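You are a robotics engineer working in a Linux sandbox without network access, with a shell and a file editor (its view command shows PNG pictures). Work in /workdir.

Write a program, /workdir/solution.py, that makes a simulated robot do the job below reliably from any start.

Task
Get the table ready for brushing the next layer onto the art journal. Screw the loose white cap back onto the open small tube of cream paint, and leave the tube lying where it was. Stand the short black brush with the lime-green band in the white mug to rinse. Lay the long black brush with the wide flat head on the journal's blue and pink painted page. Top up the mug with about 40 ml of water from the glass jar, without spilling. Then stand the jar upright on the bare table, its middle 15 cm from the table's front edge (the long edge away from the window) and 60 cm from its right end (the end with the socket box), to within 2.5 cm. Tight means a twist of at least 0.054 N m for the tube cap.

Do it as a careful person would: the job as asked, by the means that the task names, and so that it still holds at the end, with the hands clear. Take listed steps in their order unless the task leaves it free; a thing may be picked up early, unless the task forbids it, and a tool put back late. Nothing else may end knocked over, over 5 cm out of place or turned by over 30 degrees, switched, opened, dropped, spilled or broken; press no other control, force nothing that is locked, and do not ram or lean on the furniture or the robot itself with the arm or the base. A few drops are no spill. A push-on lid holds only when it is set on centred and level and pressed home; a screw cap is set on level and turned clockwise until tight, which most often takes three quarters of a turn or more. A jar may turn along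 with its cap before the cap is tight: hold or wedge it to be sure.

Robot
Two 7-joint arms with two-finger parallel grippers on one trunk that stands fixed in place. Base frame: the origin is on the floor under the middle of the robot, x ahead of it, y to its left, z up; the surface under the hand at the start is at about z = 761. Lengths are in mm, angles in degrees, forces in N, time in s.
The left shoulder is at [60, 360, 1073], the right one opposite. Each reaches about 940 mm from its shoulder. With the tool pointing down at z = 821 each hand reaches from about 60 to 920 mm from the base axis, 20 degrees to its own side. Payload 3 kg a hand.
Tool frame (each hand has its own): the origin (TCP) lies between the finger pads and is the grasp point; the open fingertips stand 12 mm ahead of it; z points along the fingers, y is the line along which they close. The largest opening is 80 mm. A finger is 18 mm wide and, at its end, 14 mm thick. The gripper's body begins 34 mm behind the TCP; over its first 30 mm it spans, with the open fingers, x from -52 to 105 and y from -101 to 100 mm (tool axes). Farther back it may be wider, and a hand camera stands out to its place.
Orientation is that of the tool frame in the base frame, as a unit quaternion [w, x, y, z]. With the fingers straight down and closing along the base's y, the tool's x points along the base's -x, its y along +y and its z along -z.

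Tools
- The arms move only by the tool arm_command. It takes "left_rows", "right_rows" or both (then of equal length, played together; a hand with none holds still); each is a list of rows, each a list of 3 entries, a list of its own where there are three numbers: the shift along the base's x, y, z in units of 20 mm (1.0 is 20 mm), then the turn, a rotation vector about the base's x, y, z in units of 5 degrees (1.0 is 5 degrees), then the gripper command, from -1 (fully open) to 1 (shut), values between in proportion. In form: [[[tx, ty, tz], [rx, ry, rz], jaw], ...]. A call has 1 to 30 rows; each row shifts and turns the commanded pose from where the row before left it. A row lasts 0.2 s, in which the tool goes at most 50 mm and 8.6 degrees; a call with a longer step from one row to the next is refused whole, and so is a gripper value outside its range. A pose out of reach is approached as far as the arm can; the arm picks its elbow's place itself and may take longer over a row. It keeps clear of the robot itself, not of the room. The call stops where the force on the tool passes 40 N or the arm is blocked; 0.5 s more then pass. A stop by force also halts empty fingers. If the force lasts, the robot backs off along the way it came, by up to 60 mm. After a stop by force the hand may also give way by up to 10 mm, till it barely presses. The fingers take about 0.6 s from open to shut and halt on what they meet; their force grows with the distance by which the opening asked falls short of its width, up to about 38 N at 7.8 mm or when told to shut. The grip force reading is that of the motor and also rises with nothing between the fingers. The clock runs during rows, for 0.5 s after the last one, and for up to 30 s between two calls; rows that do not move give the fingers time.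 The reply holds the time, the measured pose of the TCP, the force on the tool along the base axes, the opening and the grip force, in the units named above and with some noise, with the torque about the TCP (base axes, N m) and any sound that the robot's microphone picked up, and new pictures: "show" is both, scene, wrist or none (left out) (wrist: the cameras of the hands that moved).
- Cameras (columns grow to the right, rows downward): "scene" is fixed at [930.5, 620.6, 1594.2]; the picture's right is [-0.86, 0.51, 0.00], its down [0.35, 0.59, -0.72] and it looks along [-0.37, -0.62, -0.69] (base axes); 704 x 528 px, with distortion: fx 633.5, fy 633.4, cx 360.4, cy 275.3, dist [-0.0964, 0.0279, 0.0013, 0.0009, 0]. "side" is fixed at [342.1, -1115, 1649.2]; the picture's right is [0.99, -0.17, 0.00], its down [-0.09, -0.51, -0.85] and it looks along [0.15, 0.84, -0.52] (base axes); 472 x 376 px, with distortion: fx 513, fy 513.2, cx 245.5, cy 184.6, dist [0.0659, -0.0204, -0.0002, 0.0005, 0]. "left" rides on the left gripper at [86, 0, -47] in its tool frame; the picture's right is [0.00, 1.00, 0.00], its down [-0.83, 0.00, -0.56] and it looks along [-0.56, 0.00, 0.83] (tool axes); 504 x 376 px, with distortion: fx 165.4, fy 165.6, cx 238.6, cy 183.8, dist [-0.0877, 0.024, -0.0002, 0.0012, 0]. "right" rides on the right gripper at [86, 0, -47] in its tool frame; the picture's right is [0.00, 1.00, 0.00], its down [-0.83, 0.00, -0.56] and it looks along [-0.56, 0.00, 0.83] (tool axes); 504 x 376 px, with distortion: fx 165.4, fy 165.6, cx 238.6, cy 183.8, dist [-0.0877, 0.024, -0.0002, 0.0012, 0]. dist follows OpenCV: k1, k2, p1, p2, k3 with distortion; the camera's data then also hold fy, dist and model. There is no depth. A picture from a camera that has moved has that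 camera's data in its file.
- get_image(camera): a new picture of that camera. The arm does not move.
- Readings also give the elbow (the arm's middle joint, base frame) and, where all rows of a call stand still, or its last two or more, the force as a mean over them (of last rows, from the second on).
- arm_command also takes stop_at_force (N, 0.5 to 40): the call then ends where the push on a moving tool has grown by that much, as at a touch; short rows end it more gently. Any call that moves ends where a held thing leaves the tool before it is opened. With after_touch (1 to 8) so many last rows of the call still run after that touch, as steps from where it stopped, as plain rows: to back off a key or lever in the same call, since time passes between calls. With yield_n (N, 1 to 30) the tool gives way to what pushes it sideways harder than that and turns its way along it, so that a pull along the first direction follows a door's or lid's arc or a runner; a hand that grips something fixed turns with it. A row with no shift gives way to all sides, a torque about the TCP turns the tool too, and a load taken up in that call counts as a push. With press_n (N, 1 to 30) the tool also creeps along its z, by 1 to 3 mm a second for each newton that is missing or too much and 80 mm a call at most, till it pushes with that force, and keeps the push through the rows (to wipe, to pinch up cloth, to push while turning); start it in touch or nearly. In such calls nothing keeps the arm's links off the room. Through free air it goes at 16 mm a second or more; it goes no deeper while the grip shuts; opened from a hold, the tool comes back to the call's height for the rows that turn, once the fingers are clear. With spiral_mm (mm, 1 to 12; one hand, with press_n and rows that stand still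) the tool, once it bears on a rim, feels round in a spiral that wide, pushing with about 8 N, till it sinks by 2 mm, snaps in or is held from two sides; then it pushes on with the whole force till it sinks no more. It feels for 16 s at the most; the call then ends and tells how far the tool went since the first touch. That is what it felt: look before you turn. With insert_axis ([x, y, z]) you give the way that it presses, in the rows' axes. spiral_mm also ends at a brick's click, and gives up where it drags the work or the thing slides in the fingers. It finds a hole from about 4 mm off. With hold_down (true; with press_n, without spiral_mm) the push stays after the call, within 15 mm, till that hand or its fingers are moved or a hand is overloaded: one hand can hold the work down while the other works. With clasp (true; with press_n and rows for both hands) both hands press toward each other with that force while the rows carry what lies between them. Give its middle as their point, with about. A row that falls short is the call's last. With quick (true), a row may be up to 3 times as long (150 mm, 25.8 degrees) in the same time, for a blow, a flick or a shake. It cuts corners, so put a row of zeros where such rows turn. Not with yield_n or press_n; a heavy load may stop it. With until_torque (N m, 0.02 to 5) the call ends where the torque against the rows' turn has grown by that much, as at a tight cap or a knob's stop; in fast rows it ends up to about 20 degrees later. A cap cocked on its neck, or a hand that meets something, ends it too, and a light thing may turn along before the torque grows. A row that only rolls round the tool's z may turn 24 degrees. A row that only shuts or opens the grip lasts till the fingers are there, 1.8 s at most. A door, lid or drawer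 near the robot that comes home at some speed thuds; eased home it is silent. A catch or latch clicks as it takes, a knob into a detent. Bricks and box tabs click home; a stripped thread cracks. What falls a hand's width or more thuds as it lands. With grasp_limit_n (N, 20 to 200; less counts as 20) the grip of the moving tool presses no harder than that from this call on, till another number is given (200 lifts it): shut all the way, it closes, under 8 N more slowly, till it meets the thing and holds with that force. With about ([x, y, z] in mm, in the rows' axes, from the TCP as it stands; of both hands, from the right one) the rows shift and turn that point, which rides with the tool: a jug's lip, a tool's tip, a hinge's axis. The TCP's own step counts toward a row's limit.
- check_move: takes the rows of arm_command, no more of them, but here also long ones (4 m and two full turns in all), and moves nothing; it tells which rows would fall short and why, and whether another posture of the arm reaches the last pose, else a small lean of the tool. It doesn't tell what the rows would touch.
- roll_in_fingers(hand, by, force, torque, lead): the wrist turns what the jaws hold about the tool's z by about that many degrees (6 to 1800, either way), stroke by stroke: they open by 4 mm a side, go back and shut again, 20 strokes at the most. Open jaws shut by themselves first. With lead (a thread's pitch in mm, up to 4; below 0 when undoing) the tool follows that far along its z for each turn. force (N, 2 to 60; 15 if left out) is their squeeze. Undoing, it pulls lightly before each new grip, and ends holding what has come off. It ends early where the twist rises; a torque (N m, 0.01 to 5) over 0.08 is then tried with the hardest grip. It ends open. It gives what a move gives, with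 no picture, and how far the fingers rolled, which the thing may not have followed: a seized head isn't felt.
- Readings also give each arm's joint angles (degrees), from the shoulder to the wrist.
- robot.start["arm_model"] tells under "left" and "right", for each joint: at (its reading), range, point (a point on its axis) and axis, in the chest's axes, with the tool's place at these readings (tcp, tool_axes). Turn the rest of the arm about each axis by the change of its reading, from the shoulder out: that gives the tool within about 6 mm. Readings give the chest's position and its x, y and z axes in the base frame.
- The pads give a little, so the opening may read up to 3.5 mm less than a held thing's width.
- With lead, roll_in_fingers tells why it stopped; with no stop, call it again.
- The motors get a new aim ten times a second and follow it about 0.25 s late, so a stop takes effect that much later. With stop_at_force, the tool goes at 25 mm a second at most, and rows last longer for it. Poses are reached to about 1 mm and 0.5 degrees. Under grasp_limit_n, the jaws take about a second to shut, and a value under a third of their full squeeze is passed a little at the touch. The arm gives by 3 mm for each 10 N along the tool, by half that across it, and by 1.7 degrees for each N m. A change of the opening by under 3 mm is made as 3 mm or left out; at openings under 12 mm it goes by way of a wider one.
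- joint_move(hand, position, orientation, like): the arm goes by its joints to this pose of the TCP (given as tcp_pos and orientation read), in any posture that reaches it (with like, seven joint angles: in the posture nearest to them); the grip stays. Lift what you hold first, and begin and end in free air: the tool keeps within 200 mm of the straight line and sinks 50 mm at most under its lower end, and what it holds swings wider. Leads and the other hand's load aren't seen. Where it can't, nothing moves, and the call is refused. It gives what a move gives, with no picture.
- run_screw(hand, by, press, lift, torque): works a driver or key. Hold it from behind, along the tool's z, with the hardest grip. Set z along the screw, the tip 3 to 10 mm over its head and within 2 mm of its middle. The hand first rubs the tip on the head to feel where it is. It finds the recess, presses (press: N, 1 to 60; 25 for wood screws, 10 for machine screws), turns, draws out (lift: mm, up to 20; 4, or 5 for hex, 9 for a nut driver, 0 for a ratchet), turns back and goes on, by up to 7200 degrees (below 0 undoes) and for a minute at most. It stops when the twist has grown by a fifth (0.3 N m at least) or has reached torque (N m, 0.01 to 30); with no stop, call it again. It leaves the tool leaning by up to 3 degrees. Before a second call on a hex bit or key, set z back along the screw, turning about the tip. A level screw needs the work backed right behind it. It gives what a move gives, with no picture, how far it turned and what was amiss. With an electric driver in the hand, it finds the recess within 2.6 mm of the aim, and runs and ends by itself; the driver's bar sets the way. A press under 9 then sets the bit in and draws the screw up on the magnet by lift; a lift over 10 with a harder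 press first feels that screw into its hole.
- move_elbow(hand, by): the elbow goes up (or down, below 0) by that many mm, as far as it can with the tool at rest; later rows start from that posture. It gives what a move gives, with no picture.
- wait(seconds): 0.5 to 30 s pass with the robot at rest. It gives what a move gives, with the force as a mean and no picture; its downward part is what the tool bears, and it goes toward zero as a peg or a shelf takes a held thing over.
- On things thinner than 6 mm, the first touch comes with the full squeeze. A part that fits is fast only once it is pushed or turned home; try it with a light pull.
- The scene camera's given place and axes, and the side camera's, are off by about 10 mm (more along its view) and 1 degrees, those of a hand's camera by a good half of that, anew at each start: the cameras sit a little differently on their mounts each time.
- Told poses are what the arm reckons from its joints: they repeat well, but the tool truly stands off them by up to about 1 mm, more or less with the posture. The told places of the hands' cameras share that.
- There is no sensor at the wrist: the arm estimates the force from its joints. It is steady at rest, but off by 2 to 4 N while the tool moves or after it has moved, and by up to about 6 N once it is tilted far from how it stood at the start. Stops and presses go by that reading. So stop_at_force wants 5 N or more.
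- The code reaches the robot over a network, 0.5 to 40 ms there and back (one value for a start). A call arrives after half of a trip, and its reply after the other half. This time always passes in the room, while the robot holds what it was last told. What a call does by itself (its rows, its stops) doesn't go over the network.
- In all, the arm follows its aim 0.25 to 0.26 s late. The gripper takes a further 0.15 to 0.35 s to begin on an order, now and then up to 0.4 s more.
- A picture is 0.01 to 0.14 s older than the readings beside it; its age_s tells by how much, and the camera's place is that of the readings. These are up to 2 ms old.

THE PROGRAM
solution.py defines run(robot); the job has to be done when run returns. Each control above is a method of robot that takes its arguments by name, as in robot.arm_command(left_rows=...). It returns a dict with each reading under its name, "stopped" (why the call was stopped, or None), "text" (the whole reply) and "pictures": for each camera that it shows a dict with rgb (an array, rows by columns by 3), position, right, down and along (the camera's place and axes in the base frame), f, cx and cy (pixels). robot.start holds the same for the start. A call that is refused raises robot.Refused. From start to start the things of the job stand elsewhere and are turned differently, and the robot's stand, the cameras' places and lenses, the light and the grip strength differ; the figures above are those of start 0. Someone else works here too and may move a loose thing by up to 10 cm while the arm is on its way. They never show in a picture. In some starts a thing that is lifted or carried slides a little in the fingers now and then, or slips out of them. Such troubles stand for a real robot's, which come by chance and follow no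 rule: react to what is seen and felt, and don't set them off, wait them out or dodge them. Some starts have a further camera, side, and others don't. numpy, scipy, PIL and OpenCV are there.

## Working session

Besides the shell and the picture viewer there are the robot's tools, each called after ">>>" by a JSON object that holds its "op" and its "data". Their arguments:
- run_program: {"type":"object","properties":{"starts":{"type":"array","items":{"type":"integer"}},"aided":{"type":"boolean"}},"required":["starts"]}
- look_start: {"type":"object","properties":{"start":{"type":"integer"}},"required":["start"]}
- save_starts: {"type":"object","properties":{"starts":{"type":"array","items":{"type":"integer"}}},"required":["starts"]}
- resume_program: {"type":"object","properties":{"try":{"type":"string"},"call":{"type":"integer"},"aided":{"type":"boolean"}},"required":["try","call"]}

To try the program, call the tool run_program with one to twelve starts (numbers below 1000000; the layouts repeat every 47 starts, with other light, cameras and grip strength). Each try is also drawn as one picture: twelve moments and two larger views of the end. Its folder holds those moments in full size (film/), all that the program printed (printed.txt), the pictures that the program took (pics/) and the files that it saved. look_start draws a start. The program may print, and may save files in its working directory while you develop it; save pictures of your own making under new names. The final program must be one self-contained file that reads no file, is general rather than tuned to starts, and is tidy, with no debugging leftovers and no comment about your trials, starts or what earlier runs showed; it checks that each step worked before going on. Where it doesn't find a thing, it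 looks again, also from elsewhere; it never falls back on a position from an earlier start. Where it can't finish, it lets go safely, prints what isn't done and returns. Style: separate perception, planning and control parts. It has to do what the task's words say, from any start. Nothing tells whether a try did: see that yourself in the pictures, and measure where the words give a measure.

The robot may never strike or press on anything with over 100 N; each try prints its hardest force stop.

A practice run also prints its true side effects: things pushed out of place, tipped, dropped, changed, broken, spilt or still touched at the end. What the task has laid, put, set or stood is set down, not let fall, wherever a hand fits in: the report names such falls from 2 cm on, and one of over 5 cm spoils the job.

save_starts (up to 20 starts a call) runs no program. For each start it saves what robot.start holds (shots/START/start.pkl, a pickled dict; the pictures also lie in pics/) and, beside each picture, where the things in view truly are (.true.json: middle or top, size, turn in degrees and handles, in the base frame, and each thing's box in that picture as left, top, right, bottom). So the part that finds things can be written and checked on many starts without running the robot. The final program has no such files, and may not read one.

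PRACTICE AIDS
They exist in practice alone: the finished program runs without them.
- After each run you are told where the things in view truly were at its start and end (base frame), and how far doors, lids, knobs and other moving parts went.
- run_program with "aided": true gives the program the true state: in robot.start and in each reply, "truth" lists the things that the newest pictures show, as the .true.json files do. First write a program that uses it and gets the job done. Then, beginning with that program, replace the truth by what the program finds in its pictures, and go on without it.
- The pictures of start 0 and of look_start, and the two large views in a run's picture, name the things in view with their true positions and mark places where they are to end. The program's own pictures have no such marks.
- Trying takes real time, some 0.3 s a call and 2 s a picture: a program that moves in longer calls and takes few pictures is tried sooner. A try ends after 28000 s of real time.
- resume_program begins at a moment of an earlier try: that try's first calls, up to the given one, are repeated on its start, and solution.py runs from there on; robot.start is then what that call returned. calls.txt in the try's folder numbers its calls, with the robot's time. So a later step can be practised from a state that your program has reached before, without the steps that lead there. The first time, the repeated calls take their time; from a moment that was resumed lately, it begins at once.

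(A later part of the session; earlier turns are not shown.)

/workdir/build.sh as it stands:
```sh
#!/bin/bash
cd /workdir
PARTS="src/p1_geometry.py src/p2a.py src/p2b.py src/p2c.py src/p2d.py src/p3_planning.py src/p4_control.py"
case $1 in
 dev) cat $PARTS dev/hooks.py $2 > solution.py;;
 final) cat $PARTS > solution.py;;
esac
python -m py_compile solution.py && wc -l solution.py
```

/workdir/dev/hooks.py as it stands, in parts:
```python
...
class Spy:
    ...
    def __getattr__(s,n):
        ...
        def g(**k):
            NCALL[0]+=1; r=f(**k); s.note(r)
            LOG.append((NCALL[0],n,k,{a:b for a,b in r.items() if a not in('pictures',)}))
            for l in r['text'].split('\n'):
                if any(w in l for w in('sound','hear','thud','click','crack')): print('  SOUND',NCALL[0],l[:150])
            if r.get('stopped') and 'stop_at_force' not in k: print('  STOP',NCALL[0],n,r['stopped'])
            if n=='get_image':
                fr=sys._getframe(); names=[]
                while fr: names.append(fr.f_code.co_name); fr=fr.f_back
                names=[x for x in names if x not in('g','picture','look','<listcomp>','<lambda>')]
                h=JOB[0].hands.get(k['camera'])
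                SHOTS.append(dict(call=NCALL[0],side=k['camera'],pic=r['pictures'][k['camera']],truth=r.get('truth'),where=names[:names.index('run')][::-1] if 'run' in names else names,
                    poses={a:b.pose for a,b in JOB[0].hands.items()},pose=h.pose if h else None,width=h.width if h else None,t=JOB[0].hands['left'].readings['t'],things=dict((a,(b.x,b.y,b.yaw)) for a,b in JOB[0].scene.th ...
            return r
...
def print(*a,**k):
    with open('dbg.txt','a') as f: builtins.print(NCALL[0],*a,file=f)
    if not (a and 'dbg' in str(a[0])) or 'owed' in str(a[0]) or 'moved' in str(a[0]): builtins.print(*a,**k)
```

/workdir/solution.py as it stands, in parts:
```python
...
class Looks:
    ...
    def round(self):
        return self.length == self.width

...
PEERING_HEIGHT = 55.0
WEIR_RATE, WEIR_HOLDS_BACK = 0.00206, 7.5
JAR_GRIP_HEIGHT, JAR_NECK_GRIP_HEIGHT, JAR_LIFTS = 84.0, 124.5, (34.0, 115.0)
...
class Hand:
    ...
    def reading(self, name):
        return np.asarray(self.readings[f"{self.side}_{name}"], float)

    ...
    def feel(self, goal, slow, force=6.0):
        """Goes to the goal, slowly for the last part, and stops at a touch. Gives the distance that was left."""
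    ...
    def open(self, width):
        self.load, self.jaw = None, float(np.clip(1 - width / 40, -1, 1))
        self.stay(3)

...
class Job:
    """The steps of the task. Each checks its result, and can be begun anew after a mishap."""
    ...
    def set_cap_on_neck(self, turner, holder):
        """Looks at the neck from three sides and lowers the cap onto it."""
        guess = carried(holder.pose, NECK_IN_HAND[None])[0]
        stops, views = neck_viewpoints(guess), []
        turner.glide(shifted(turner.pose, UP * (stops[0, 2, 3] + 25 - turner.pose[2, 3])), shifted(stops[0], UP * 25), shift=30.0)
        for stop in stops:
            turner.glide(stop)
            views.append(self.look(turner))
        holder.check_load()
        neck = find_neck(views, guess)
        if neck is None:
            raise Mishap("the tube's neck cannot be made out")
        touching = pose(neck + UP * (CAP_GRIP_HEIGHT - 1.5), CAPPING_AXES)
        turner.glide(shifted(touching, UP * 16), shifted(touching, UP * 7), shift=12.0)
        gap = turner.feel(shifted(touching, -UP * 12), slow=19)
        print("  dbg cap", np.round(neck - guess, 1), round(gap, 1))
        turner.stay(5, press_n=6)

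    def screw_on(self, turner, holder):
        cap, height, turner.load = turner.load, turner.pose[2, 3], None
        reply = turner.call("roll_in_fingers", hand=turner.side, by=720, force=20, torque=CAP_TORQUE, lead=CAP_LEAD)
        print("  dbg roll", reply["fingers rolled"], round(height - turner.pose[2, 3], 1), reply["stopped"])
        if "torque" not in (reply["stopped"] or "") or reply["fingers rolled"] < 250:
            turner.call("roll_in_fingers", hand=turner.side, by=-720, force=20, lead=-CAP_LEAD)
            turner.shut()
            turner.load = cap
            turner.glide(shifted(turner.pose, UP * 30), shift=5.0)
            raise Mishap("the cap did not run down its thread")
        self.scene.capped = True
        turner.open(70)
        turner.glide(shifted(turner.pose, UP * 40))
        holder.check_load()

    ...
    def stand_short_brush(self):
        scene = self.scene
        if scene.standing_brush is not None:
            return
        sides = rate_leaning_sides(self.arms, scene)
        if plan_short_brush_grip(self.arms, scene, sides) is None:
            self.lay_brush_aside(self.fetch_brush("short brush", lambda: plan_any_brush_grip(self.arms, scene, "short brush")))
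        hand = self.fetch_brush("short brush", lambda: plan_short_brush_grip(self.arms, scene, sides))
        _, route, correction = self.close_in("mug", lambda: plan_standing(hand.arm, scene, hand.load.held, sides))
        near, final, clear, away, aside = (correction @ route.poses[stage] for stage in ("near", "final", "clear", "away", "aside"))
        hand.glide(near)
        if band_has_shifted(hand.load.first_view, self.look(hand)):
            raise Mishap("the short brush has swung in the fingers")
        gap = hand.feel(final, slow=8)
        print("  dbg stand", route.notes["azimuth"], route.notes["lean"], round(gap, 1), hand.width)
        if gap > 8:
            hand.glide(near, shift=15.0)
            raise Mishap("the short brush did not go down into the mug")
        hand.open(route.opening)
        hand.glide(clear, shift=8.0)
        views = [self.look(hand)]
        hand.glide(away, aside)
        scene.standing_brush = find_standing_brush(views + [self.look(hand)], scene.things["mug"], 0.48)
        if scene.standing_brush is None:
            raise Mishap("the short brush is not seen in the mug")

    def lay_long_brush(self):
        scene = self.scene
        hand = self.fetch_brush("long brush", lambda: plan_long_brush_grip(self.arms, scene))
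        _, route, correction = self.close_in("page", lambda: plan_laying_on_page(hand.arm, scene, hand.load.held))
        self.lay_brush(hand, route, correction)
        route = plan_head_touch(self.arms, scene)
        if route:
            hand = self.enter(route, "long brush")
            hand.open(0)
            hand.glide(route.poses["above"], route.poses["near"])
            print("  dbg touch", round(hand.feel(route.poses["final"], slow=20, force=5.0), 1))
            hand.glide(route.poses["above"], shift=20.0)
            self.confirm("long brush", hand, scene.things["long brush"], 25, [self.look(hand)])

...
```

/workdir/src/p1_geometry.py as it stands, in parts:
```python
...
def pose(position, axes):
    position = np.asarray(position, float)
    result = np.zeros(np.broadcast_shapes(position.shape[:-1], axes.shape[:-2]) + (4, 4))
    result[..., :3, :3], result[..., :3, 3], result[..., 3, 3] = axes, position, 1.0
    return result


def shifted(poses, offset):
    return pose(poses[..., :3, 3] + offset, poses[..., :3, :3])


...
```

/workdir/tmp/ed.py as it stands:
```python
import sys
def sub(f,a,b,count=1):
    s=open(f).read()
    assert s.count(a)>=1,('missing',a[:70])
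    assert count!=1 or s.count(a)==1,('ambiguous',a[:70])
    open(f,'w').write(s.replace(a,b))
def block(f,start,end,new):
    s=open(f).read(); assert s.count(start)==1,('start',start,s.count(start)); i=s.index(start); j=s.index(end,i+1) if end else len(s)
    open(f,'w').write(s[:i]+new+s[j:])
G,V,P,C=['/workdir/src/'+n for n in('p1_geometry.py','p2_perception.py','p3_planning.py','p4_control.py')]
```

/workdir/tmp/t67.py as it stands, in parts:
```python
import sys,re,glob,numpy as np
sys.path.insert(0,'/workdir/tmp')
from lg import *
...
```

```bash
cd /workdir; cp -r src tmp/src_bak35; python - <<'E'
import sys,re; sys.path.insert(0,'/workdir/tmp')
from ed import *
D='/workdir/src/p2d.py'
sub(P,'WEIR_RATE, WEIR_HOLDS_BACK = 0.00206, 7.5','WEIR_RATE, WEIR_HOLDS_BACK = 0.00206, 6.0')
sub(C,'''            print("  dbg touch", round(hand.feel(route.poses["final"], slow=20, force=5.0), 1))
''','''            hand.feel(route.poses["final"], slow=20, force=5.0)
''')
sub(C,'        gap = turner.feel(shifted(touching','        turner.feel(shifted(touching')
sub(C,'cap, height, turner.load = turner.load, turner.pose[2, 3], None','cap, turner.load = turner.load, None')
for f in (C,D):
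    s=open(f).read(); s=re.sub(r'^ *print\("  dbg.*\n','',s,flags=re.M); open(f,'w').write(s)
sub(C,'''        gap = hand.feel(final, slow=8)
        if gap > 8:
''','''        if hand.feel(final, slow=8) > 8:
''')
open('/workdir/dev/hooks.py','a').write('''
def _wrap(owner,name,tell):
    f=owner[name] if isinstance(owner,dict) else getattr(owner,name)
    def g(*a,**k):
        r=f(*a,**k)
        t=tell(r,*a,**k)
        if t is not None: print('  dbg',sys._getframe(1).f_code.co_name,name,*t)
        return r
    if isinstance(owner,dict): owner[name]=g
    else: setattr(owner,name,g)
_r=lambda x:None if x is None else np.round(np.array(x,float),1)
_G=globals()
_wrap(_G,'best_fit',lambda r,v,n,*a:(n,_r([r[0].x,r[0].y,r[0].yaw]),round(r[1],2)))
_wrap(_G,'find_neck',lambda r,v,g:(None if r is None else _r(r-g),))
_wrap(_G,'water_level',lambda r,*a:(_r(r),))
_wrap(_G,'find_held_jar',lambda r,v,h:(_r((r-h)[:3,3]),))
_wrap(_G,'brush_grip',lambda r,s,n,sh:(n,sh[0],_r(r[2][0])) if len(sh)==1 else None)
_wrap(Hand,'feel',lambda r,h,*a,**k:(h.side,_r(r)))
_wrap(Hand,'shut',lambda r,h,*a,**k:(h.side,h.width,h.reading('grip_force')))
_wrap(Hand,'call',lambda r,h,c,**k:(r['fingers rolled'],) if c=='roll_in_fingers' else None)
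_wrap(Sight,'relocate',lambda r,s,n,*a:(n,r,s.scene.things[n]) if r in('moved','lost') else None)
_wj=Job.water_in_jar
def _w(self):
    v=_wj(self); print('  dbg owed',round(40-((self.first_volume or v)-v),1),round(v,1)); return v
Job.water_in_jar=_w
''')
s=open('/workdir/dev/hooks.py').read()
s=s.replace("names=[x for x in names if x not in('g','picture'","names=[x for x in names if x not in('g','_w','picture'").replace("or 'moved' in str(a[0])","or 'moved' in a")
open('/workdir/dev/hooks.py','w').write(s)
E
./build.sh final; grep -n "dbg\|print(" solution.py; cat src/p1_geometry.py
```

```text
2209 solution.py
1812:                print(f"trouble: {mishap}")
1827:                print(f"trouble: {mishap}")
2209:    print("not done: " + "; ".join(undone) if undone else "all done")
"""Gets the table ready for the next layer of the art journal.

The file has four parts: shared geometry, perception (pictures to measurements), planning
(measurements to tool routes) and control (routes to robot calls, with a check after each step).
Lengths are in mm, angles in degrees, volumes in ml; poses are 4x4 matrices in the base frame.
"""
import copy
import itertools
from dataclasses import dataclass, field, replace

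import cv2
import numpy as np
from scipy import ndimage
from scipy.optimize import brentq, least_squares
from scipy.spatial import cKDTree
from scipy.spatial.transform import Rotation

# ======================================================================================
# The job, the things and shared geometry
# ======================================================================================

POUR_ML = 40.0
JAR_FROM_FRONT, JAR_FROM_RIGHT = 150.0, 600.0
CAP_TORQUE, CAP_LEAD = 0.1, 3.0
TABLE = 761.0

CAP_RADIUS, CAP_HEIGHT = 18.0, 19.0
TUBE_LENGTH, TUBE_RADIUS, TUBE_SLOPE = 132.0, 17.5, 7.5
MUG_RADIUS, MUG_BORE, MUG_HEIGHT, MUG_FLOOR, MUG_HANDLE = 43.0, 39.0, 97.0, 7.0, 76.0
JAR_RADIUS, JAR_NECK, JAR_HEIGHT = 35.5, 31.5, 128.0
JAR_RINGS = ((29.3, 126.6, 1.5), (31.6, 118.8, 1.2), (31.1, 113.7, 1.4))
WATER_RADIUS = 32.9
JAR_BORE = ((4.0, 33.0), (94.0, 33.0), (111.0, 28.0), (128.0, 28.0))
PAGE_LENGTH, PAGE_WIDTH, PAGE_HEIGHT = 210.0, 148.0, 10.0
BRUSH_LENGTH = {"short brush": 174.0, "long brush": 230.0}
BRUSH_RADIUS = {"short brush": 3.5, "long brush": 5.0}

SIDES = ("left", "right")
UP = np.array([0.0, 0.0, 1.0])
JAR_LIP = np.array([JAR_BORE[-1][1], 0.0, JAR_HEIGHT])
TOOL_DOWN = np.diag([-1.0, 1.0, -1.0])
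CAMERA_ON_TOOL = np.array([86.0, 0.0, -47.0])


@dataclass(frozen=True)
class Spot:
    """Where a thing is on the table. The yaw points to its neck, bristles or handle."""
    x: float
    y: float
    yaw: float = 0.0

    @property
    def along(self):
        return heading(self.yaw)

    def point(self, z, ahead=0.0):
        return np.array([self.x, self.y, 0.0]) + np.multiply.outer(z, UP) + np.multiply.outer(ahead, self.along)

    def distance(self, other):
        return float(np.hypot(self.x - other.x, self.y - other.y))

    def differs(self, other, reach=10.0, angle=15.0):
        return self.distance(other) > reach or abs(wrap(self.yaw - other.yaw)) > angle


@dataclass
class Scene:
    """All that is known of the table."""
    things: dict = field(default_factory=dict)
    clutter: np.ndarray = None
    capped: bool = False
    standing_brush: np.ndarray = None
    jar_goal: Spot = None


def unit(v):
    v = np.asarray(v, float)
    return v / np.maximum(np.linalg.norm(v, axis=-1, keepdims=True), 1e-9)


def wrap(degrees):
    return (degrees + 180.0) % 360.0 - 180.0


def heading(yaw):
    a = np.radians(yaw)
    return np.stack([np.cos(a), np.sin(a), np.zeros_like(a)], -1)


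def yaw_of(v):
    return np.degrees(np.arctan2(v[..., 1], v[..., 0]))


def rotation(vector):
    """Rotation matrices from rotation vectors in degrees."""
    vector = np.asarray(vector, float)
    return Rotation.from_rotvec(np.radians(vector).reshape(-1, 3)).as_matrix().reshape(vector.shape + (3,))


def rotation_vector(matrix):
    return np.degrees(Rotation.from_matrix(matrix.reshape(-1, 3, 3)).as_rotvec()).reshape(matrix.shape[:-1])


def turn(axis, degrees):
    return rotation(np.asarray(axis, float) * np.asarray(degrees, float)[..., None])


def tool_axes(yaw=0.0, pitch=0.0, roll=0.0):
    """Fingers down, then leant towards the yaw by the pitch. At roll 0 the camera trails."""
    return turn(UP, yaw) @ turn([0, -1, 0], pitch) @ TOOL_DOWN @ turn(UP, roll)


def pose(position, axes):
    position = np.asarray(position, float)
    result = np.zeros(np.broadcast_shapes(position.shape[:-1], axes.shape[:-2]) + (4, 4))
    result[..., :3, :3], result[..., :3, 3], result[..., 3, 3] = axes, position, 1.0
    return result


def shifted(poses, offset):
    return pose(poses[..., :3, 3] + offset, poses[..., :3, :3])


def carried(poses, points):
    """Points given in the frame of the poses, in the base frame."""
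    return points @ np.swapaxes(poses[..., :3, :3], -1, -2) + poses[..., None, :3, 3]


def difference(a, b):
    """The shift and the rotation vector that lead from pose a to pose b."""
    return b[..., :3, 3] - a[..., :3, 3], rotation_vector(b[..., :3, :3] @ np.swapaxes(a[..., :3, :3], -1, -2))


def between(a, b, share):
    shift, spin = difference(a, b)
    return pose(a[..., :3, 3] + shift * share, rotation(spin * share) @ a[..., :3, :3])


def frame_of(spot):
    return pose(spot.point(0.0), turn(UP, spot.yaw))


def displacement(name, planned, found):
    """The move that takes a thing from its planned to its found spot; the turn of a round thing does not matter."""
    if name in ("cap", "mug", "jar"):
        found = replace(found, yaw=planned.yaw)
    return frame_of(found) @ np.linalg.inv(frame_of(planned))


def on_page(page, points, margin=0.0):
    local = (points[..., :2] - [page.x, page.y]) @ turn(UP, page.yaw)[:2, :2]
    return (np.abs(local) < [PAGE_LENGTH / 2 + margin, PAGE_WIDTH / 2 + margin]).all(-1)


def combinations(*choices):
    """One array for each list of choices; together they run through every combination."""
    return [grid.ravel() for grid in np.meshgrid(*map(np.asarray, choices), indexing="ij")]


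def ring(radius, z, count=24):
    return heading(np.linspace(0, 360, count, endpoint=False)) * radius + UP * z


class Grid:
    """A square lattice over the table; rows run along x and columns along y."""

    def __init__(self, x0, x1, y0, y1, step):
        self.origin, self.step = np.array([x0, y0], float), step
        self.shape = (int((x1 - x0) / step) + 1, int((y1 - y0) / step) + 1)

    @classmethod
    def around(cls, spot, reach, step):
        return cls(spot.x - reach, spot.x + reach, spot.y - reach, spot.y + reach, step)

    def points(self, z):
        xy = np.moveaxis(np.indices(self.shape), 0, -1) * self.step + self.origin
        return np.dstack([xy, np.full(self.shape, float(z))])

    def place(self, row, column):
        return np.stack([row, column], -1) * self.step + self.origin

    def cells(self, points):
        index = np.rint((points[..., :2] - self.origin) / self.step).astype(np.int32)
        return index[..., 0].clip(0, self.shape[0] - 1), index[..., 1].clip(0, self.shape[1] - 1)


CLUTTER_GRID = Grid(160, 1120, -720, 720, 4.0)
```

```bash
cd /workdir; cat src/p2a.py src/p2c.py
```

```text
# ======================================================================================
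# Perception
# ======================================================================================

WOOD_TINT, MUG_TINT = np.log([[1.22, 1.0, 0.72], [1.07, 1.0, 0.98]])


@dataclass
class Camera:
    """What is learnt about a hand's camera: its shift and turn on the mount, and its colour cast."""
    mount: np.ndarray = field(default_factory=lambda: np.zeros(6))
    cast: np.ndarray = field(default_factory=lambda: np.zeros(3, np.float32))


class View:
    """A picture from a hand's camera, as logarithms of brightness, with the geometry to read it at 3D points."""

    def __init__(self, camera, picture, tool, opening):
        self.camera, self.tool, self.opening = camera, tool, opening
        self.matrix = np.array([[picture["f"], 0, picture["cx"]], [0, picture["fy"], picture["cy"]], [0, 0, 1.0]])
        self.distortion = np.array(picture["dist"], float)
        axes = np.transpose([picture["right"], picture["down"], picture["along"]])
        self.told = pose(picture["position"], Rotation.from_matrix(axes).as_matrix())
        self.raw = np.log(picture["rgb"].astype(np.float32) + 12)
        self.adjust()

    def place(self, mount):
        self.pose = self.told @ pose(mount[:3], rotation(mount[3:]))
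        self.centre = self.pose[:3, 3]

    def adjust(self):
        """Applies what is known of the camera, and blanks out the gripper."""
        self.place(self.camera.mount)
        self.image = np.dstack([self.raw - self.camera.cast, np.zeros(self.raw.shape[:2], np.float32)]).astype(np.float32)
        self.image[:2] = self.image[-2:] = self.image[:, :2] = self.image[:, -2:] = np.nan
        for side in (-1, 1):
            pad, link = ([(x, side * (self.opening / 2 + y), z) for x in (-11, 11) for y, z in outline]
                         for outline in (((-1, 13), (15, 13), (-1, -12), (19, -12)), ((2, -10), (19, -10), (10, -36), (42, -36))))
            self.blank(carried(self.tool, np.array(pad)))
            self.blank(carried(self.tool, np.array(link)))
        self.image[int(self.project(carried(self.tool, np.array([[14.0, 0, -33]])))[0, 1]) - 8:] = np.nan

    def outline_mask(self, points, margin=0):
        mask = np.zeros(self.raw.shape[:2], np.uint8)
        pixels = self.project(points).reshape(-1, 2)
        pixels = pixels[np.isfinite(pixels[:, 0])]
        if len(pixels) > 2:
            hull = cv2.convexHull(np.rint(pixels).astype(np.int32))
            cv2.fillConvexPoly(mask, hull, 1)
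            cv2.polylines(mask, [hull], True, 1, 2 * margin + 1)
        return mask > 0

    def blank(self, points, margin=4):
        self.image[self.outline_mask(points, margin)] = np.nan

    def project(self, points):
        """Pixels of points in the base frame; not a number for points behind the camera or far aside."""
        local = (points - self.centre) @ self.pose[:3, :3]
        depth = np.where(local[..., 2] > 0.35 * np.hypot(local[..., 0], local[..., 1]), local[..., 2], np.nan)
        x, y = local[..., 0] / depth, local[..., 1] / depth
        k1, k2, p1, p2, k3 = self.distortion
        r2 = x * x + y * y
        radial = 1 + r2 * (k1 + r2 * (k2 + r2 * k3))
        bent = np.stack([x * radial + 2 * p1 * x * y + p2 * (r2 + 2 * x * x), y * radial + p1 * (r2 + 2 * y * y) + 2 * p2 * x * y], -1)
        return bent * self.matrix.diagonal()[:2] + self.matrix[:2, 2]

    def bearings(self, pixels):
        """Directions of the pixels in the camera's own frame."""
        flat = cv2.undistortPointsIter(np.asarray(pixels, float).reshape(-1, 1, 2), self.matrix, self.distortion, None, None, (3, 40, 1e-9))
        return np.hstack([flat[:, 0], np.ones((len(flat), 1))])

    def on_plane(self, bearings, z):
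        rays = bearings @ self.pose[:3, :3].T
        return self.centre + rays * ((z - self.centre[2]) / rays[:, 2])[:, None]

    def colours(self, points):
        """The picture's colours at the points; not a number where they are hidden or out of view."""
        pixels = np.nan_to_num(self.project(points), nan=-9.0).astype(np.float32).reshape(-1, 2)
        padded = np.resize(pixels, (len(pixels) // 1000 + 1, 1000, 2))
        values = cv2.remap(self.image, padded, None, cv2.INTER_LINEAR, borderValue=(np.nan,) * 4)
        return values.reshape(-1, 4)[:len(pixels), :3].reshape(points.shape)

    def sharpness(self, points):
        """Pixels for each mm of a level surface at the points, in the worse direction."""
        offset = self.centre - points
        return self.matrix[0, 0] * offset[..., 2] / (offset ** 2).sum(-1)


def blurred(image, sigma):
    """Gaussian blur that leaves out what is not a number."""
    known = np.isfinite(image)
    total, weight = (cv2.GaussianBlur(part.astype(np.float32), (0, 0), sigma) for part in (np.where(known, image, 0), known))
    return np.where(known, total / np.maximum(weight, 1e-6), np.nan)


def texture(view, points):
    colours = view.colours(points)
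    colours[view.sharpness(points) < 0.17] = np.nan
    return blurred(colours, 0.7) - blurred(colours, 5)


def peak_offset(before, peak, after):
    return (before - after) / (2 * (before - 2 * peak + after) - 1e-9)


def matched_patches(first, second, reach, half=9):
    """Cells of one top view, and where the same patches lie in another."""
    usable = cv2.erode((np.isfinite(first[..., 0]) & np.isfinite(second[..., 0])).astype(np.uint8), np.ones((2 * half + 5,) * 2),
                       borderValue=0)
    wide = half + reach
    first, second = np.nan_to_num(first), np.pad(np.nan_to_num(second), ((wide, wide), (wide, wide), (0, 0)))
    corners = cv2.goodFeaturesToTrack(first[..., 1].copy(), 90, 0.003, 12, mask=usable, blockSize=7) if usable.any() else None
    pairs = []
    for column, row in [] if corners is None else corners[:, 0].astype(int):
        fit = cv2.matchTemplate(second[row:row + 2 * wide + 1, column:column + 2 * wide + 1],
                                first[row - half:row + half + 1, column - half:column + half + 1], cv2.TM_CCOEFF_NORMED)
        i, j = np.unravel_index(fit.argmax(), fit.shape)
        if fit[i, j] > 0.75 and 0 < i < 2 * reach and 0 < j < 2 * reach:
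            pairs.append((row, column, row + i - reach + peak_offset(*fit[i - 1:i + 2, j]), column + j - reach + peak_offset(*fit[i, j - 1:j + 2])))
    return np.array(pairs).reshape(-1, 4)


def calibrate(views):
    """Finds how the cameras sit on their mounts, such that all views show the same table."""
    cameras = list({id(view.camera): view.camera for view in views}.values())
    slots = [6 * [id(camera) for camera in cameras].index(id(view.camera)) for view in views]
    grid = Grid(200, 1060, -700, 640, 1.6)
    state = np.concatenate([camera.mount for camera in cameras])
    doubt = np.array([6.0, 6, 6, 0.6, 0.6, 0.6] * len(cameras))

    def misfit(state):
        for view, slot in zip(views, slots):
            view.place(state[slot:slot + 6])
        gaps = [(a.on_plane(at_a, TABLE) - b.on_plane(at_b, TABLE))[:, :2].ravel() / grid.step for a, b, at_a, at_b in matches]
        return np.concatenate(gaps + [state / doubt])

    for reach, tolerance in ((17, 1.0), (5, 0.4)):
        tops, matches = [texture(view, grid.points(TABLE)) for view in views], []
        for (a, top_a), (b, top_b) in itertools.combinations(zip(views, tops), 2):
            pairs = matched_patches(top_a, top_b, reach)
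            if len(pairs) > 4:
                matches.append([a, b] + [view.bearings(view.project(np.c_[grid.place(*cells.T), np.full(len(cells), TABLE)]))
                                         for view, cells in ((a, pairs[:, :2]), (b, pairs[:, 2:]))])
        state = least_squares(misfit, state, loss="cauchy", f_scale=tolerance).x
        misfit(state)
    for view, slot in zip(views, slots):
        view.camera.mount = state[slot:slot + 6]
        view.adjust()


def balance_colours(views):
    """Sets each camera's colour cast so that the commonest colour near the robot, the wood, looks the same in all."""
    points = Grid(280, 460, -500, 500, 5.0).points(TABLE).reshape(-1, 3)
    for camera in {id(view.camera): view.camera for view in views}.values():
        colours = np.vstack([view.colours(points) for view in views if view.camera is camera])
        tints = colours[np.isfinite(colours[:, 0])] - colours[np.isfinite(colours[:, 0]), 1:2]
        camera.cast = (camera.cast + np.median(tints, 0) - WOOD_TINT).astype(np.float32)
    for view in views:
        view.adjust()


def likeness(colours, tint, tolerance):
    """From 1 for colours of this tint, however bright, down to 0 for others."""
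    return np.exp(-((colours - colours[..., 1:2] - tint) ** 2).sum(-1) / tolerance ** 2)


def table_edge(views, inside, yaws, length, reach):
    """The first straight line, going from a point towards one of the yaws, at which the wood ends. Gives a spot on it."""
    depths, outward = np.arange(0.0, reach, 2), heading(yaws)[:, None, None]
    points = inside + depths[:, None, None] * outward + np.linspace(-0.5, 0.5, 24)[:, None] * length * heading(yaws + 90)[:, None, None]
    layers = []
    for view in views:
        wood, inner, outer = (view.colours(points + offset * outward) for offset in (-14, -2.5, 2.5))
        step = likeness(wood, WOOD_TINT, 0.15) * np.tanh(1.5 * np.linalg.norm(inner - outer, axis=-1))
        layers.append(np.where(view.sharpness(points) > 0.14, step, np.nan))
    strength = ndimage.gaussian_filter1d(np.nan_to_num(median_of(np.array(layers))).mean(-1), 1.5, 1)
    if strength.max() < 0.1:
        return None
    first = np.argmax(strength.max(0) > 0.5 * strength.max())
    way, depth = np.unravel_index(strength[:, :first + 12].argmax(), (len(yaws), len(depths[:first + 12])))
    return Spot(*(inside + depths[depth] * heading(yaws[way]))[:2], yaws[way])


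def find_jar_goal(views, page):
    front = table_edge(views, page.point(TABLE - 1) * [1, 0, 1] - X_AXIS * 150, 180 + np.arange(-8, 8.1, 0.5), 600, 450)
    if front is None:
        return None
    end = table_edge(views, front.point(TABLE - 1, -JAR_FROM_FRONT) + heading(front.yaw + 90) * 350, np.array([front.yaw + 90]), 220, 700)
    return end and Spot(*end.point(0.0, -JAR_FROM_RIGHT)[:2])


def handle_direction(views, mug):
    """The side on which the views show a thin grey loop beside the mug."""
    loop = np.array([[48, 54, 61, 65, 67, 68, 67, 64, 60, 54], [0.0] * 10, [80, 80, 76, 70, 63, 55, 48, 40, 32, 27]]).T
    yaws = np.arange(-180.0, 180, 3)
    points, ridges = carried(pose(mug.point(TABLE), turn(UP, yaws)), loop), []
    for view in views:
        across = 8.5 * unit(np.cross(np.gradient(points, axis=1), points - view.centre))
        middle, left, right = (view.colours(points + side * across) for side in (0, -1, 1))
        ridge = np.linalg.norm(2 * middle - left - right, axis=-1) - np.linalg.norm(left - right, axis=-1)
        greyer = np.minimum((middle - left) @ VIOLET, (middle - right) @ VIOLET)
        support = likeness(middle, MUG_TINT, 0.1) * (np.tanh(3 * ridge) + np.tanh(3 * greyer))
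        sight = points[..., None, :] + np.arange(0, 150, 6)[:, None] * unit(view.centre - points)[..., None, :] - mug.point(TABLE)
        hidden = ((np.linalg.norm(sight[..., :2], axis=-1) < MUG_RADIUS + 3) & (sight[..., 2] < MUG_HEIGHT + 3)).any(-1)
        ridges.append(np.where(hidden, np.nan, support * view.sharpness(points) ** 2))
    ridges = np.concatenate(ridges, 1)
    score = np.nansum(ridges - np.nanmedian(ridges), 1) / np.sqrt(np.isfinite(ridges).sum(1) + 4)
    return float(yaws[ndimage.gaussian_filter1d(score, 0.8, mode="wrap").argmax()])


def height_map(views, hidden):
    """For each cell of the table, the height at which the views agree best on its colour.

    The hidden point sets are blanked out of the views.
    """
    views = [copy.copy(view) for view in views]
    for view in views:
        view.image = cv2.GaussianBlur(view.image, (0, 0), 0.6)
        for points in hidden:
            view.blank(points, 2)

    def layers(z):
        points = CLUTTER_GRID.points(TABLE + z)
        return np.array([np.where(view.sharpness(points)[..., None] > 0.16, view.colours(points), np.nan) for view in views])

    def discord(colours):
        return np.nansum(np.minimum(np.linalg.norm(colours - median_of(colours), axis=-1), 0.4), 0)

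    ground = layers(0)
    exposures = median_of((ground - median_of(ground)).reshape(len(views), -1, 3).transpose(1, 0, 2))[:, None, None]
    ground -= exposures
    heights, gains = np.arange(0.0, 100, 6), []
    for z in heights:
        raised = layers(z) - exposures + 0 * ground
        gain = (discord(ground + 0 * raised) - discord(raised)) / (np.isfinite(raised[..., 0]).sum(0) + 1)
        gain -= 0.25 * np.nan_to_num(likeness(median_of(raised), WOOD_TINT, 0.15)) * (z > 0)
        gains.append(cv2.GaussianBlur(gain.astype(np.float32), (0, 0), 1.8) - 0.0009 * z - 0.008 * (z > 0))
    best = heights[np.argmax(gains, 0)].astype(np.float32)
    return cv2.morphologyEx(cv2.medianBlur(best, 5), cv2.MORPH_OPEN, np.ones((3, 3)))


def find_clutter(views, scene):
    """The heights of whatever stands on the table besides the things of the job."""
    things, cells = scene.things, CLUTTER_GRID.points(0)[..., :2]
    heights = height_map(views, [things[name].point(TABLE) + np.vstack([ring(radius + 2, 0), ring(radius + 2, top)])
                                 for name, radius, top in (("mug", MUG_RADIUS, MUG_HEIGHT), ("jar", JAR_RADIUS, JAR_HEIGHT))])
    keep = (heights > 12) & (cells > [scene.jar_goal.x - JAR_FROM_FRONT + 40, scene.jar_goal.y - JAR_FROM_RIGHT]).all(-1)
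    for name, spot in things.items():
        if name in BRUSH_LENGTH:
            keep &= (np.abs((cells - [spot.x, spot.y]) @ turn(UP, spot.yaw)[:2, :2]) > [BRUSH_LENGTH[name] / 2 + 14, 14]).any(-1)
        elif name != "page":
            keep &= LOOKS[name].outside(cells - [spot.x, spot.y], spot.yaw) > 22
    labels, _ = ndimage.label(keep)
    keep &= (np.bincount(labels.ravel()) > 30)[labels]
    return cv2.dilate(np.where(keep, heights + 6, 0).astype(np.float32), np.ones((3, 3)))
```

```bash
cd /workdir; cat src/p2b.py
```

```text
# ---- how the things look. A tone weighs the three colours so that the expected contrast comes to about 1.

DARK, PALE, GLASS, YELLOW = np.array([[-0.45, -0.45, 0], [-1.4, 0, 2.8], [-3.0, 0, 5], [1.0, 3, -4]])
GREEN, LIME, PINK, BLUE, VIOLET, TAN = np.array([[-6.0, 6, 0], [-0.5, 2, -1.5], [2.0, -4, 2], [-2.5, 0, 2.5], [0, -4, 4.0], [-3.0, 8, -5]])
X_AXIS, Y_AXIS = np.eye(3)[:2]


@dataclass
class Cue:
    """Pairs of points in a thing's frame. The first of each pair shows more of the tone than the second."""
    more: np.ndarray
    less: np.ndarray
    tone: np.ndarray
    weight: float = 1.0


def points_at(x, y, z):
    return np.stack(combinations(*map(np.atleast_1d, (x, y, z))), -1).astype(float)


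def border(points, outward, tone, gap, weight=1.0):
    return Cue(points - gap * outward, points + gap * outward, tone, weight)


def flanks(eye, centres, widths, depths, tone, gap, weight=1.0):
    """Both outlines of a rod as the eye sees them; its half width lies along y."""
    outward = unit(np.cross(centres[-1] - centres[0], centres - eye))
    reach = np.sqrt(widths ** 2 * outward[..., 1] ** 2 + depths ** 2 * (1 - outward[..., 1] ** 2))[..., None]
    more, less = (np.concatenate([centres + outward * offset, centres - outward * offset], -2)
                  for offset in ((reach - gap).clip(0), reach + gap))
    return Cue(more, less, tone, weight)


def drum_outline(eye, radius, height):
    """The outline of an upright cylinder, and the level directions away from it."""
    outward = ring(1, 0, 32)
    facing = ((eye - outward * radius) * outward).sum(-1, keepdims=True) > 0
    return outward * radius + UP * height * ~facing, outward


def cap_cues(eye, gap):
    return [border(*drum_outline(eye, CAP_RADIUS - 0.3, CAP_HEIGHT - 1.5), PALE, gap),
            Cue(ring(9, CAP_HEIGHT), ring(CAP_RADIUS + 12, 6), PALE, 0.5)]


def tube_cues(eye, gap):
    along = np.linspace(-61, 46, 14)
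    centres = along[:, None] * [1, 0, np.tan(np.radians(TUBE_SLOPE))] + UP * 10.5
    widths, depths = np.interp(along, [-65, 50], [23, TUBE_RADIUS]), np.interp(along, [-53, 0, 50], [1, 11.5, TUBE_RADIUS])
    stripe = points_at([-25, -10, 5, 20], -10, 0) + np.outer([14, 19, 23, 27], UP)
    return [flanks(eye, centres[:7], widths[:7], depths[:7], PALE, gap), flanks(eye, centres[7:], widths[7:], depths[7:], PALE, gap),
            border(points_at(-65, np.linspace(-20, 20, 7), 1.5), -X_AXIS, PALE, gap),
            Cue(stripe, stripe * [1, -1, 1], TAN, 0.4)]


def handle_cue(eye, along, radii, height, gap):
    radii = np.interp(along, *radii)
    return flanks(eye, points_at(along, 0, height), radii, radii, DARK, gap, 2.0)


def lime_band_cues(eye, gap, stop, height=4.5):
    """The short brush's handle, from its end up to the stop."""
    band = points_at([-80, -77, -74], 0, height)
    return [handle_cue(eye, np.linspace(-66, stop, 12), ([-87, 15, 42], [2.8, 4.6, 4.2]), height, gap),
            Cue(band, band + X_AXIS * 17, LIME), border(points_at(-70.5, 0, height + 1.5), X_AXIS, LIME, gap, 0.3)]


def short_brush_cues(eye, gap):
    return lime_band_cues(eye, gap, 38) + [border(points_at(42, [-1, 1], 7), X_AXIS, DARK, gap, 0.5),
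                                           Cue(points_at(83, [-2, 2], 5), points_at(60, [-1, 1], 6), PINK, 0.5)]


def long_brush_cues(eye, gap):
    along = np.r_[np.linspace(-110, -2, 12), 34, 41, 48]
    head = points_at(109, [-6, -2, 2, 6], 7)
    return [handle_cue(eye, along, ([-115, -10, 53], [3, 5.8, 5]), 6, gap),
            border(points_at([-115, 53], 0, 8), np.outer([-1, 1], X_AXIS), DARK, gap, 0.7),
            Cue(np.vstack([head, head]), np.vstack([head - X_AXIS * 16, head + X_AXIS * 17]), DARK)]


def mug_cues(eye, gap):
    outward = ring(1, 0, 40)
    return [Cue(ring(MUG_BORE - gap, MUG_HEIGHT, 40), ring(MUG_BORE + min(gap, 2), MUG_HEIGHT, 40), DARK, 2.0),
            Cue(outward * 26 + UP * MUG_HEIGHT, ring(MUG_BORE + 2, MUG_HEIGHT, 40), DARK)]


def glass_ring_cues(eye, gap):
    """The bright rings of the jar's rim and thread."""
    cues = []
    for radius, z, thickness in JAR_RINGS:
        centres = ring(radius, z, 32)
        outward = unit(np.cross(np.cross(UP, centres), centres - eye))
        more, less = (np.concatenate([centres + outward * offset, centres - outward * offset], -2)
                      for offset in (max(thickness - gap, 0), thickness + gap))
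        cues.append(Cue(more, less, GLASS, 1.5 if z == JAR_RINGS[0][1] else 0.5))
    return cues


def jar_cues(eye, gap):
    radii = np.full(6, JAR_RADIUS)
    base = turn(UP, yaw_of(eye[..., 0, :]))[..., None, :, :] @ heading(np.linspace(-60, 60, 12))[..., None]
    from_aside = np.clip(np.mean(np.hypot(eye[..., 0], eye[..., 1]) / eye[..., 2]) / 0.3, 0.1, 1)
    return [flanks(eye, points_at(0, 0, np.linspace(12, 48, 6)), radii, radii, DARK * 2, gap, from_aside),
            border(base[..., 0] * JAR_RADIUS + UP * 5, base[..., 0], DARK * 2, gap, 0.6 * from_aside)] + glass_ring_cues(eye, gap)


def page_cues(eye, gap):
    along, top = np.linspace(-95, 95, 20), PAGE_HEIGHT
    sides, ends = points_at(along, [-PAGE_WIDTH / 2, PAGE_WIDTH / 2], top), points_at([-PAGE_LENGTH / 2, PAGE_LENGTH / 2], np.linspace(-70, 70, 15), top)
    return [border(sides, np.sign(sides * Y_AXIS), GLASS * 0.6, gap), border(ends, np.sign(ends * X_AXIS), GLASS * 0.6, gap),
            Cue(points_at(along, [-64, 64], top), points_at(along, [-6, 6], top), BLUE)]


@dataclass
class Looks:
    """How a thing is searched for: as a patch of one tone in a top view at some height, then by its cues."""
    cues: object
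    least_score: float
    tone: np.ndarray
    height: float
    length: float
    width: float
    surround: float
    ahead: float = 0.0
    aside: float = 0.0

    @property
    def round(self):
        return self.length == self.width

    def outside(self, offsets, yaw):
        """How far points lie outside the patch, given their offsets from its middle."""
        local = np.abs(np.abs(offsets @ turn(UP, yaw)[:2, :2]) - [0, self.aside])
        return np.linalg.norm(local, axis=-1) - self.width / 2 if self.round else (local - [self.length / 2, self.width / 2]).max(-1)


LOOKS = {"page": Looks(page_cues, 0.3, BLUE, PAGE_HEIGHT, PAGE_LENGTH, 22, 16, aside=63),
         "mug": Looks(mug_cues, 0.35, DARK, MUG_HEIGHT, 76, 76, 5),
         "jar": Looks(jar_cues, 0.3, DARK, 20, 68, 68, 14),
         "tube": Looks(tube_cues, 0.52, PALE, 12, 118, 39, 10, -5),
         "cap": Looks(cap_cues, 0.55, PALE, 15, 34, 34, 10),
         "long brush": Looks(long_brush_cues, 0.44, DARK, 6, 168, 9, 6, -31),
         "short brush": Looks(short_brush_cues, 0.44, DARK, 4.5, 112, 7, 6, -14)}


# ---- finding things

MOVED_REACH = 114.0


def evidence(views, cues, frames, spread=0.0):
    """How well the views bear out the cues in each of the frames, from -1 to 1, and the share of them that is seen."""
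    total = weight = seen = 0.0
    for view in views:
        eye = carried(np.linalg.inv(frames), view.centre[None])
        pixel = float(np.linalg.norm(eye, axis=-1).mean()) / view.matrix[0, 0]
        parts = cues(eye, max(spread, 1.1 * pixel))
        pairs = [np.stack(np.broadcast_arrays(carried(frames, cue.more), carried(frames, cue.less))) for cue in parts]
        more, less = view.colours(np.concatenate(pairs, -2))
        counts = [pair.shape[-2] for pair in pairs]
        support = np.tanh(((more - less) * np.repeat([cue.tone for cue in parts], counts, 0)).sum(-1))
        shares = np.isfinite(support) * np.repeat([cue.weight / count for cue, count in zip(parts, counts)], counts)
        total = total + (np.nan_to_num(support) * shares).sum(-1) / pixel ** 2
        weight = weight + shares.sum(-1) / pixel ** 2
        seen = np.maximum(seen, shares.sum(-1) / sum(cue.weight for cue in parts))
    return total / np.maximum(weight, 1e-9) * np.minimum(1, seen / 0.4), seen


def climb(score, start, scales, steps):
    """Pattern search for the best parameters, by ever smaller steps; score takes parameter sets and the step."""
    best = np.array(start, float)
    moves = np.stack(combinations(*[[0.0, -scale, scale] if scale else [0.0] for scale in scales]), -1)
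    for step in steps:
        for _ in range(4):
            choice = int(np.argmax(score(best + moves * step, step)))
            best = best + moves[choice] * step
            if not choice:
                break
    return best


def top_view(views, grid, z, tone):
    """The tone that most views show on a level plane, each view taken against its own surroundings."""
    points = grid.points(z)
    layers = np.array([np.where(view.sharpness(points) > 0.14, view.colours(points) @ tone, np.nan) for view in views], np.float32)
    coarse = [blurred(layer[::6, ::6], 10 / grid.step) for layer in layers]
    layers -= [cv2.resize(np.nan_to_num(layer, nan=np.nan_to_num(layer).sum() / max(np.isfinite(layer).sum(), 1)), grid.shape[::-1])
               for layer in coarse]
    return median_of(layers)


def median_of(layers):
    """The median along the first axis, leaving out what is not a number."""
    ordered, count = np.sort(layers, 0), np.isfinite(layers).sum(0)[None]
    return sum(np.take_along_axis(ordered, index.clip(0), 0)[0] for index in ((count - 1) // 2, count // 2)) / 2


def likely_spots(views, looks, grid, floor, count):
    """The places and turns at which the thing's patch stands out most in the top view."""
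    image = np.nan_to_num(top_view(views, grid, floor + looks.height, looks.tone)).clip(-1.2, 1.2)
    reach = int((np.hypot(looks.length / 2, looks.width / 2 + looks.aside) + looks.surround) / grid.step) + 1
    offsets = np.moveaxis(np.mgrid[-reach:reach + 1, -reach:reach + 1], 0, -1) * grid.step
    yaws, responses = [0.0] if looks.round else np.arange(0, 180, min(8, 35 * looks.width / looks.length + 1.5)), []
    for yaw in yaws:
        inner, outer = ((0.5 - (looks.outside(offsets, yaw) - margin) / grid.step).clip(0, 1) for margin in (0, looks.surround))
        kernel = inner / inner.sum() - (outer - inner) / (outer - inner).sum()
        responses.append(cv2.filter2D(image, -1, kernel, borderType=cv2.BORDER_CONSTANT))
    best, turns, places, spots = np.max(responses, 0), np.argmax(responses, 0), grid.points(0)[..., :2], []
    for _ in range(count):
        cell = np.unravel_index(best.argmax(), best.shape)
        yaw = yaws[turns[cell]]
        spots += [Spot(*(places[cell] - looks.ahead * heading(way)[:2]), wrap(way)) for way in [yaw, yaw + 180][:2 - looks.round]]
        offsets = places - places[cell]
        best[(looks.outside(offsets, yaw) < 5) | (np.linalg.norm(offsets, axis=-1) < 15)] = -np.inf
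    return spots


def resting_frames(name, places, page):
    """Frames of a thing at places given as x, y and yaw. It may lie on the journal, and a brush may lean on it."""
    frames = pose(places * [1, 1, 0] + UP * TABLE, turn(UP, places[:, 2]))
    if page is None or name in ("page", "mug", "jar"):
        return frames
    along = np.linspace(-0.5, 0.5, 21) * BRUSH_LENGTH.get(name, 0.0)
    over = on_page(page, carried(frames.mean(0), np.outer(along, X_AXIS)), -2)
    if over[10] or not over.any():
        return shifted(frames, UP * PAGE_HEIGHT * over[10])
    edge = along[over][np.abs(along[over]).argmin()]
    slope = PAGE_HEIGHT / (edge + np.sign(edge) * along[-1])
    return frames @ pose(UP * abs(slope) * along[-1], turn(-Y_AXIS, np.degrees(slope)))


def fitted(views, name, spot, page, steps=(3.0, 1.5, 0.7, 0.3)):
    """The spot near the given one that the views bear out best, and how well they do."""
    looks = LOOKS[name]

    def score(places, spread):
        return evidence(views, looks.cues, resting_frames(name, places, page), spread)[0]

    best = climb(score, [spot.x, spot.y, spot.yaw], [1, 1, 0 if looks.round else np.degrees(2 / looks.length)], steps)
    return Spot(*map(float, best)), float(score(best[None], 0.0)[0])


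def best_fit(views, name, spots, page):
    rough = sorted((fitted(views, name, spot, page, (4.0,)) for spot in spots), key=lambda fit: -fit[1])
    return max((fitted(views, name, spot, page) for spot, _ in rough[:4]), key=lambda fit: fit[1])


def spots_on_table(views, name, grid, page, count):
    floors = [TABLE] if page is None or name in ("page", "mug", "jar") else [TABLE, TABLE + PAGE_HEIGHT]
    return [spot for floor in floors for spot in likely_spots(views, LOOKS[name], grid, floor, count)]


def spots_nearby(views, name, spot, page):
    """Where a thing may have been moved to: the best places for it as it lay, and those that a top view suggests."""
    places = Grid.around(spot, MOVED_REACH, 6.0).points(spot.yaw).reshape(-1, 3)
    scores = evidence(views, LOOKS[name].cues, resting_frames(name, places, None), 4.0)[0]
    grid = Grid.around(spot, MOVED_REACH + LOOKS[name].length / 2, 1.5)
    return [Spot(*places[i]) for i in np.argsort(-scores)[:4]] + spots_on_table(views, name, grid, page, 4)


def share_seen(views, name, spot, page):
    return evidence(views, LOOKS[name].cues, resting_frames(name, np.array([[spot.x, spot.y, spot.yaw]]), page))[1][0]
```

```bash
cd /workdir; ./build.sh dev; python -c "import solution"
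```

```text
2283 solution.py
```

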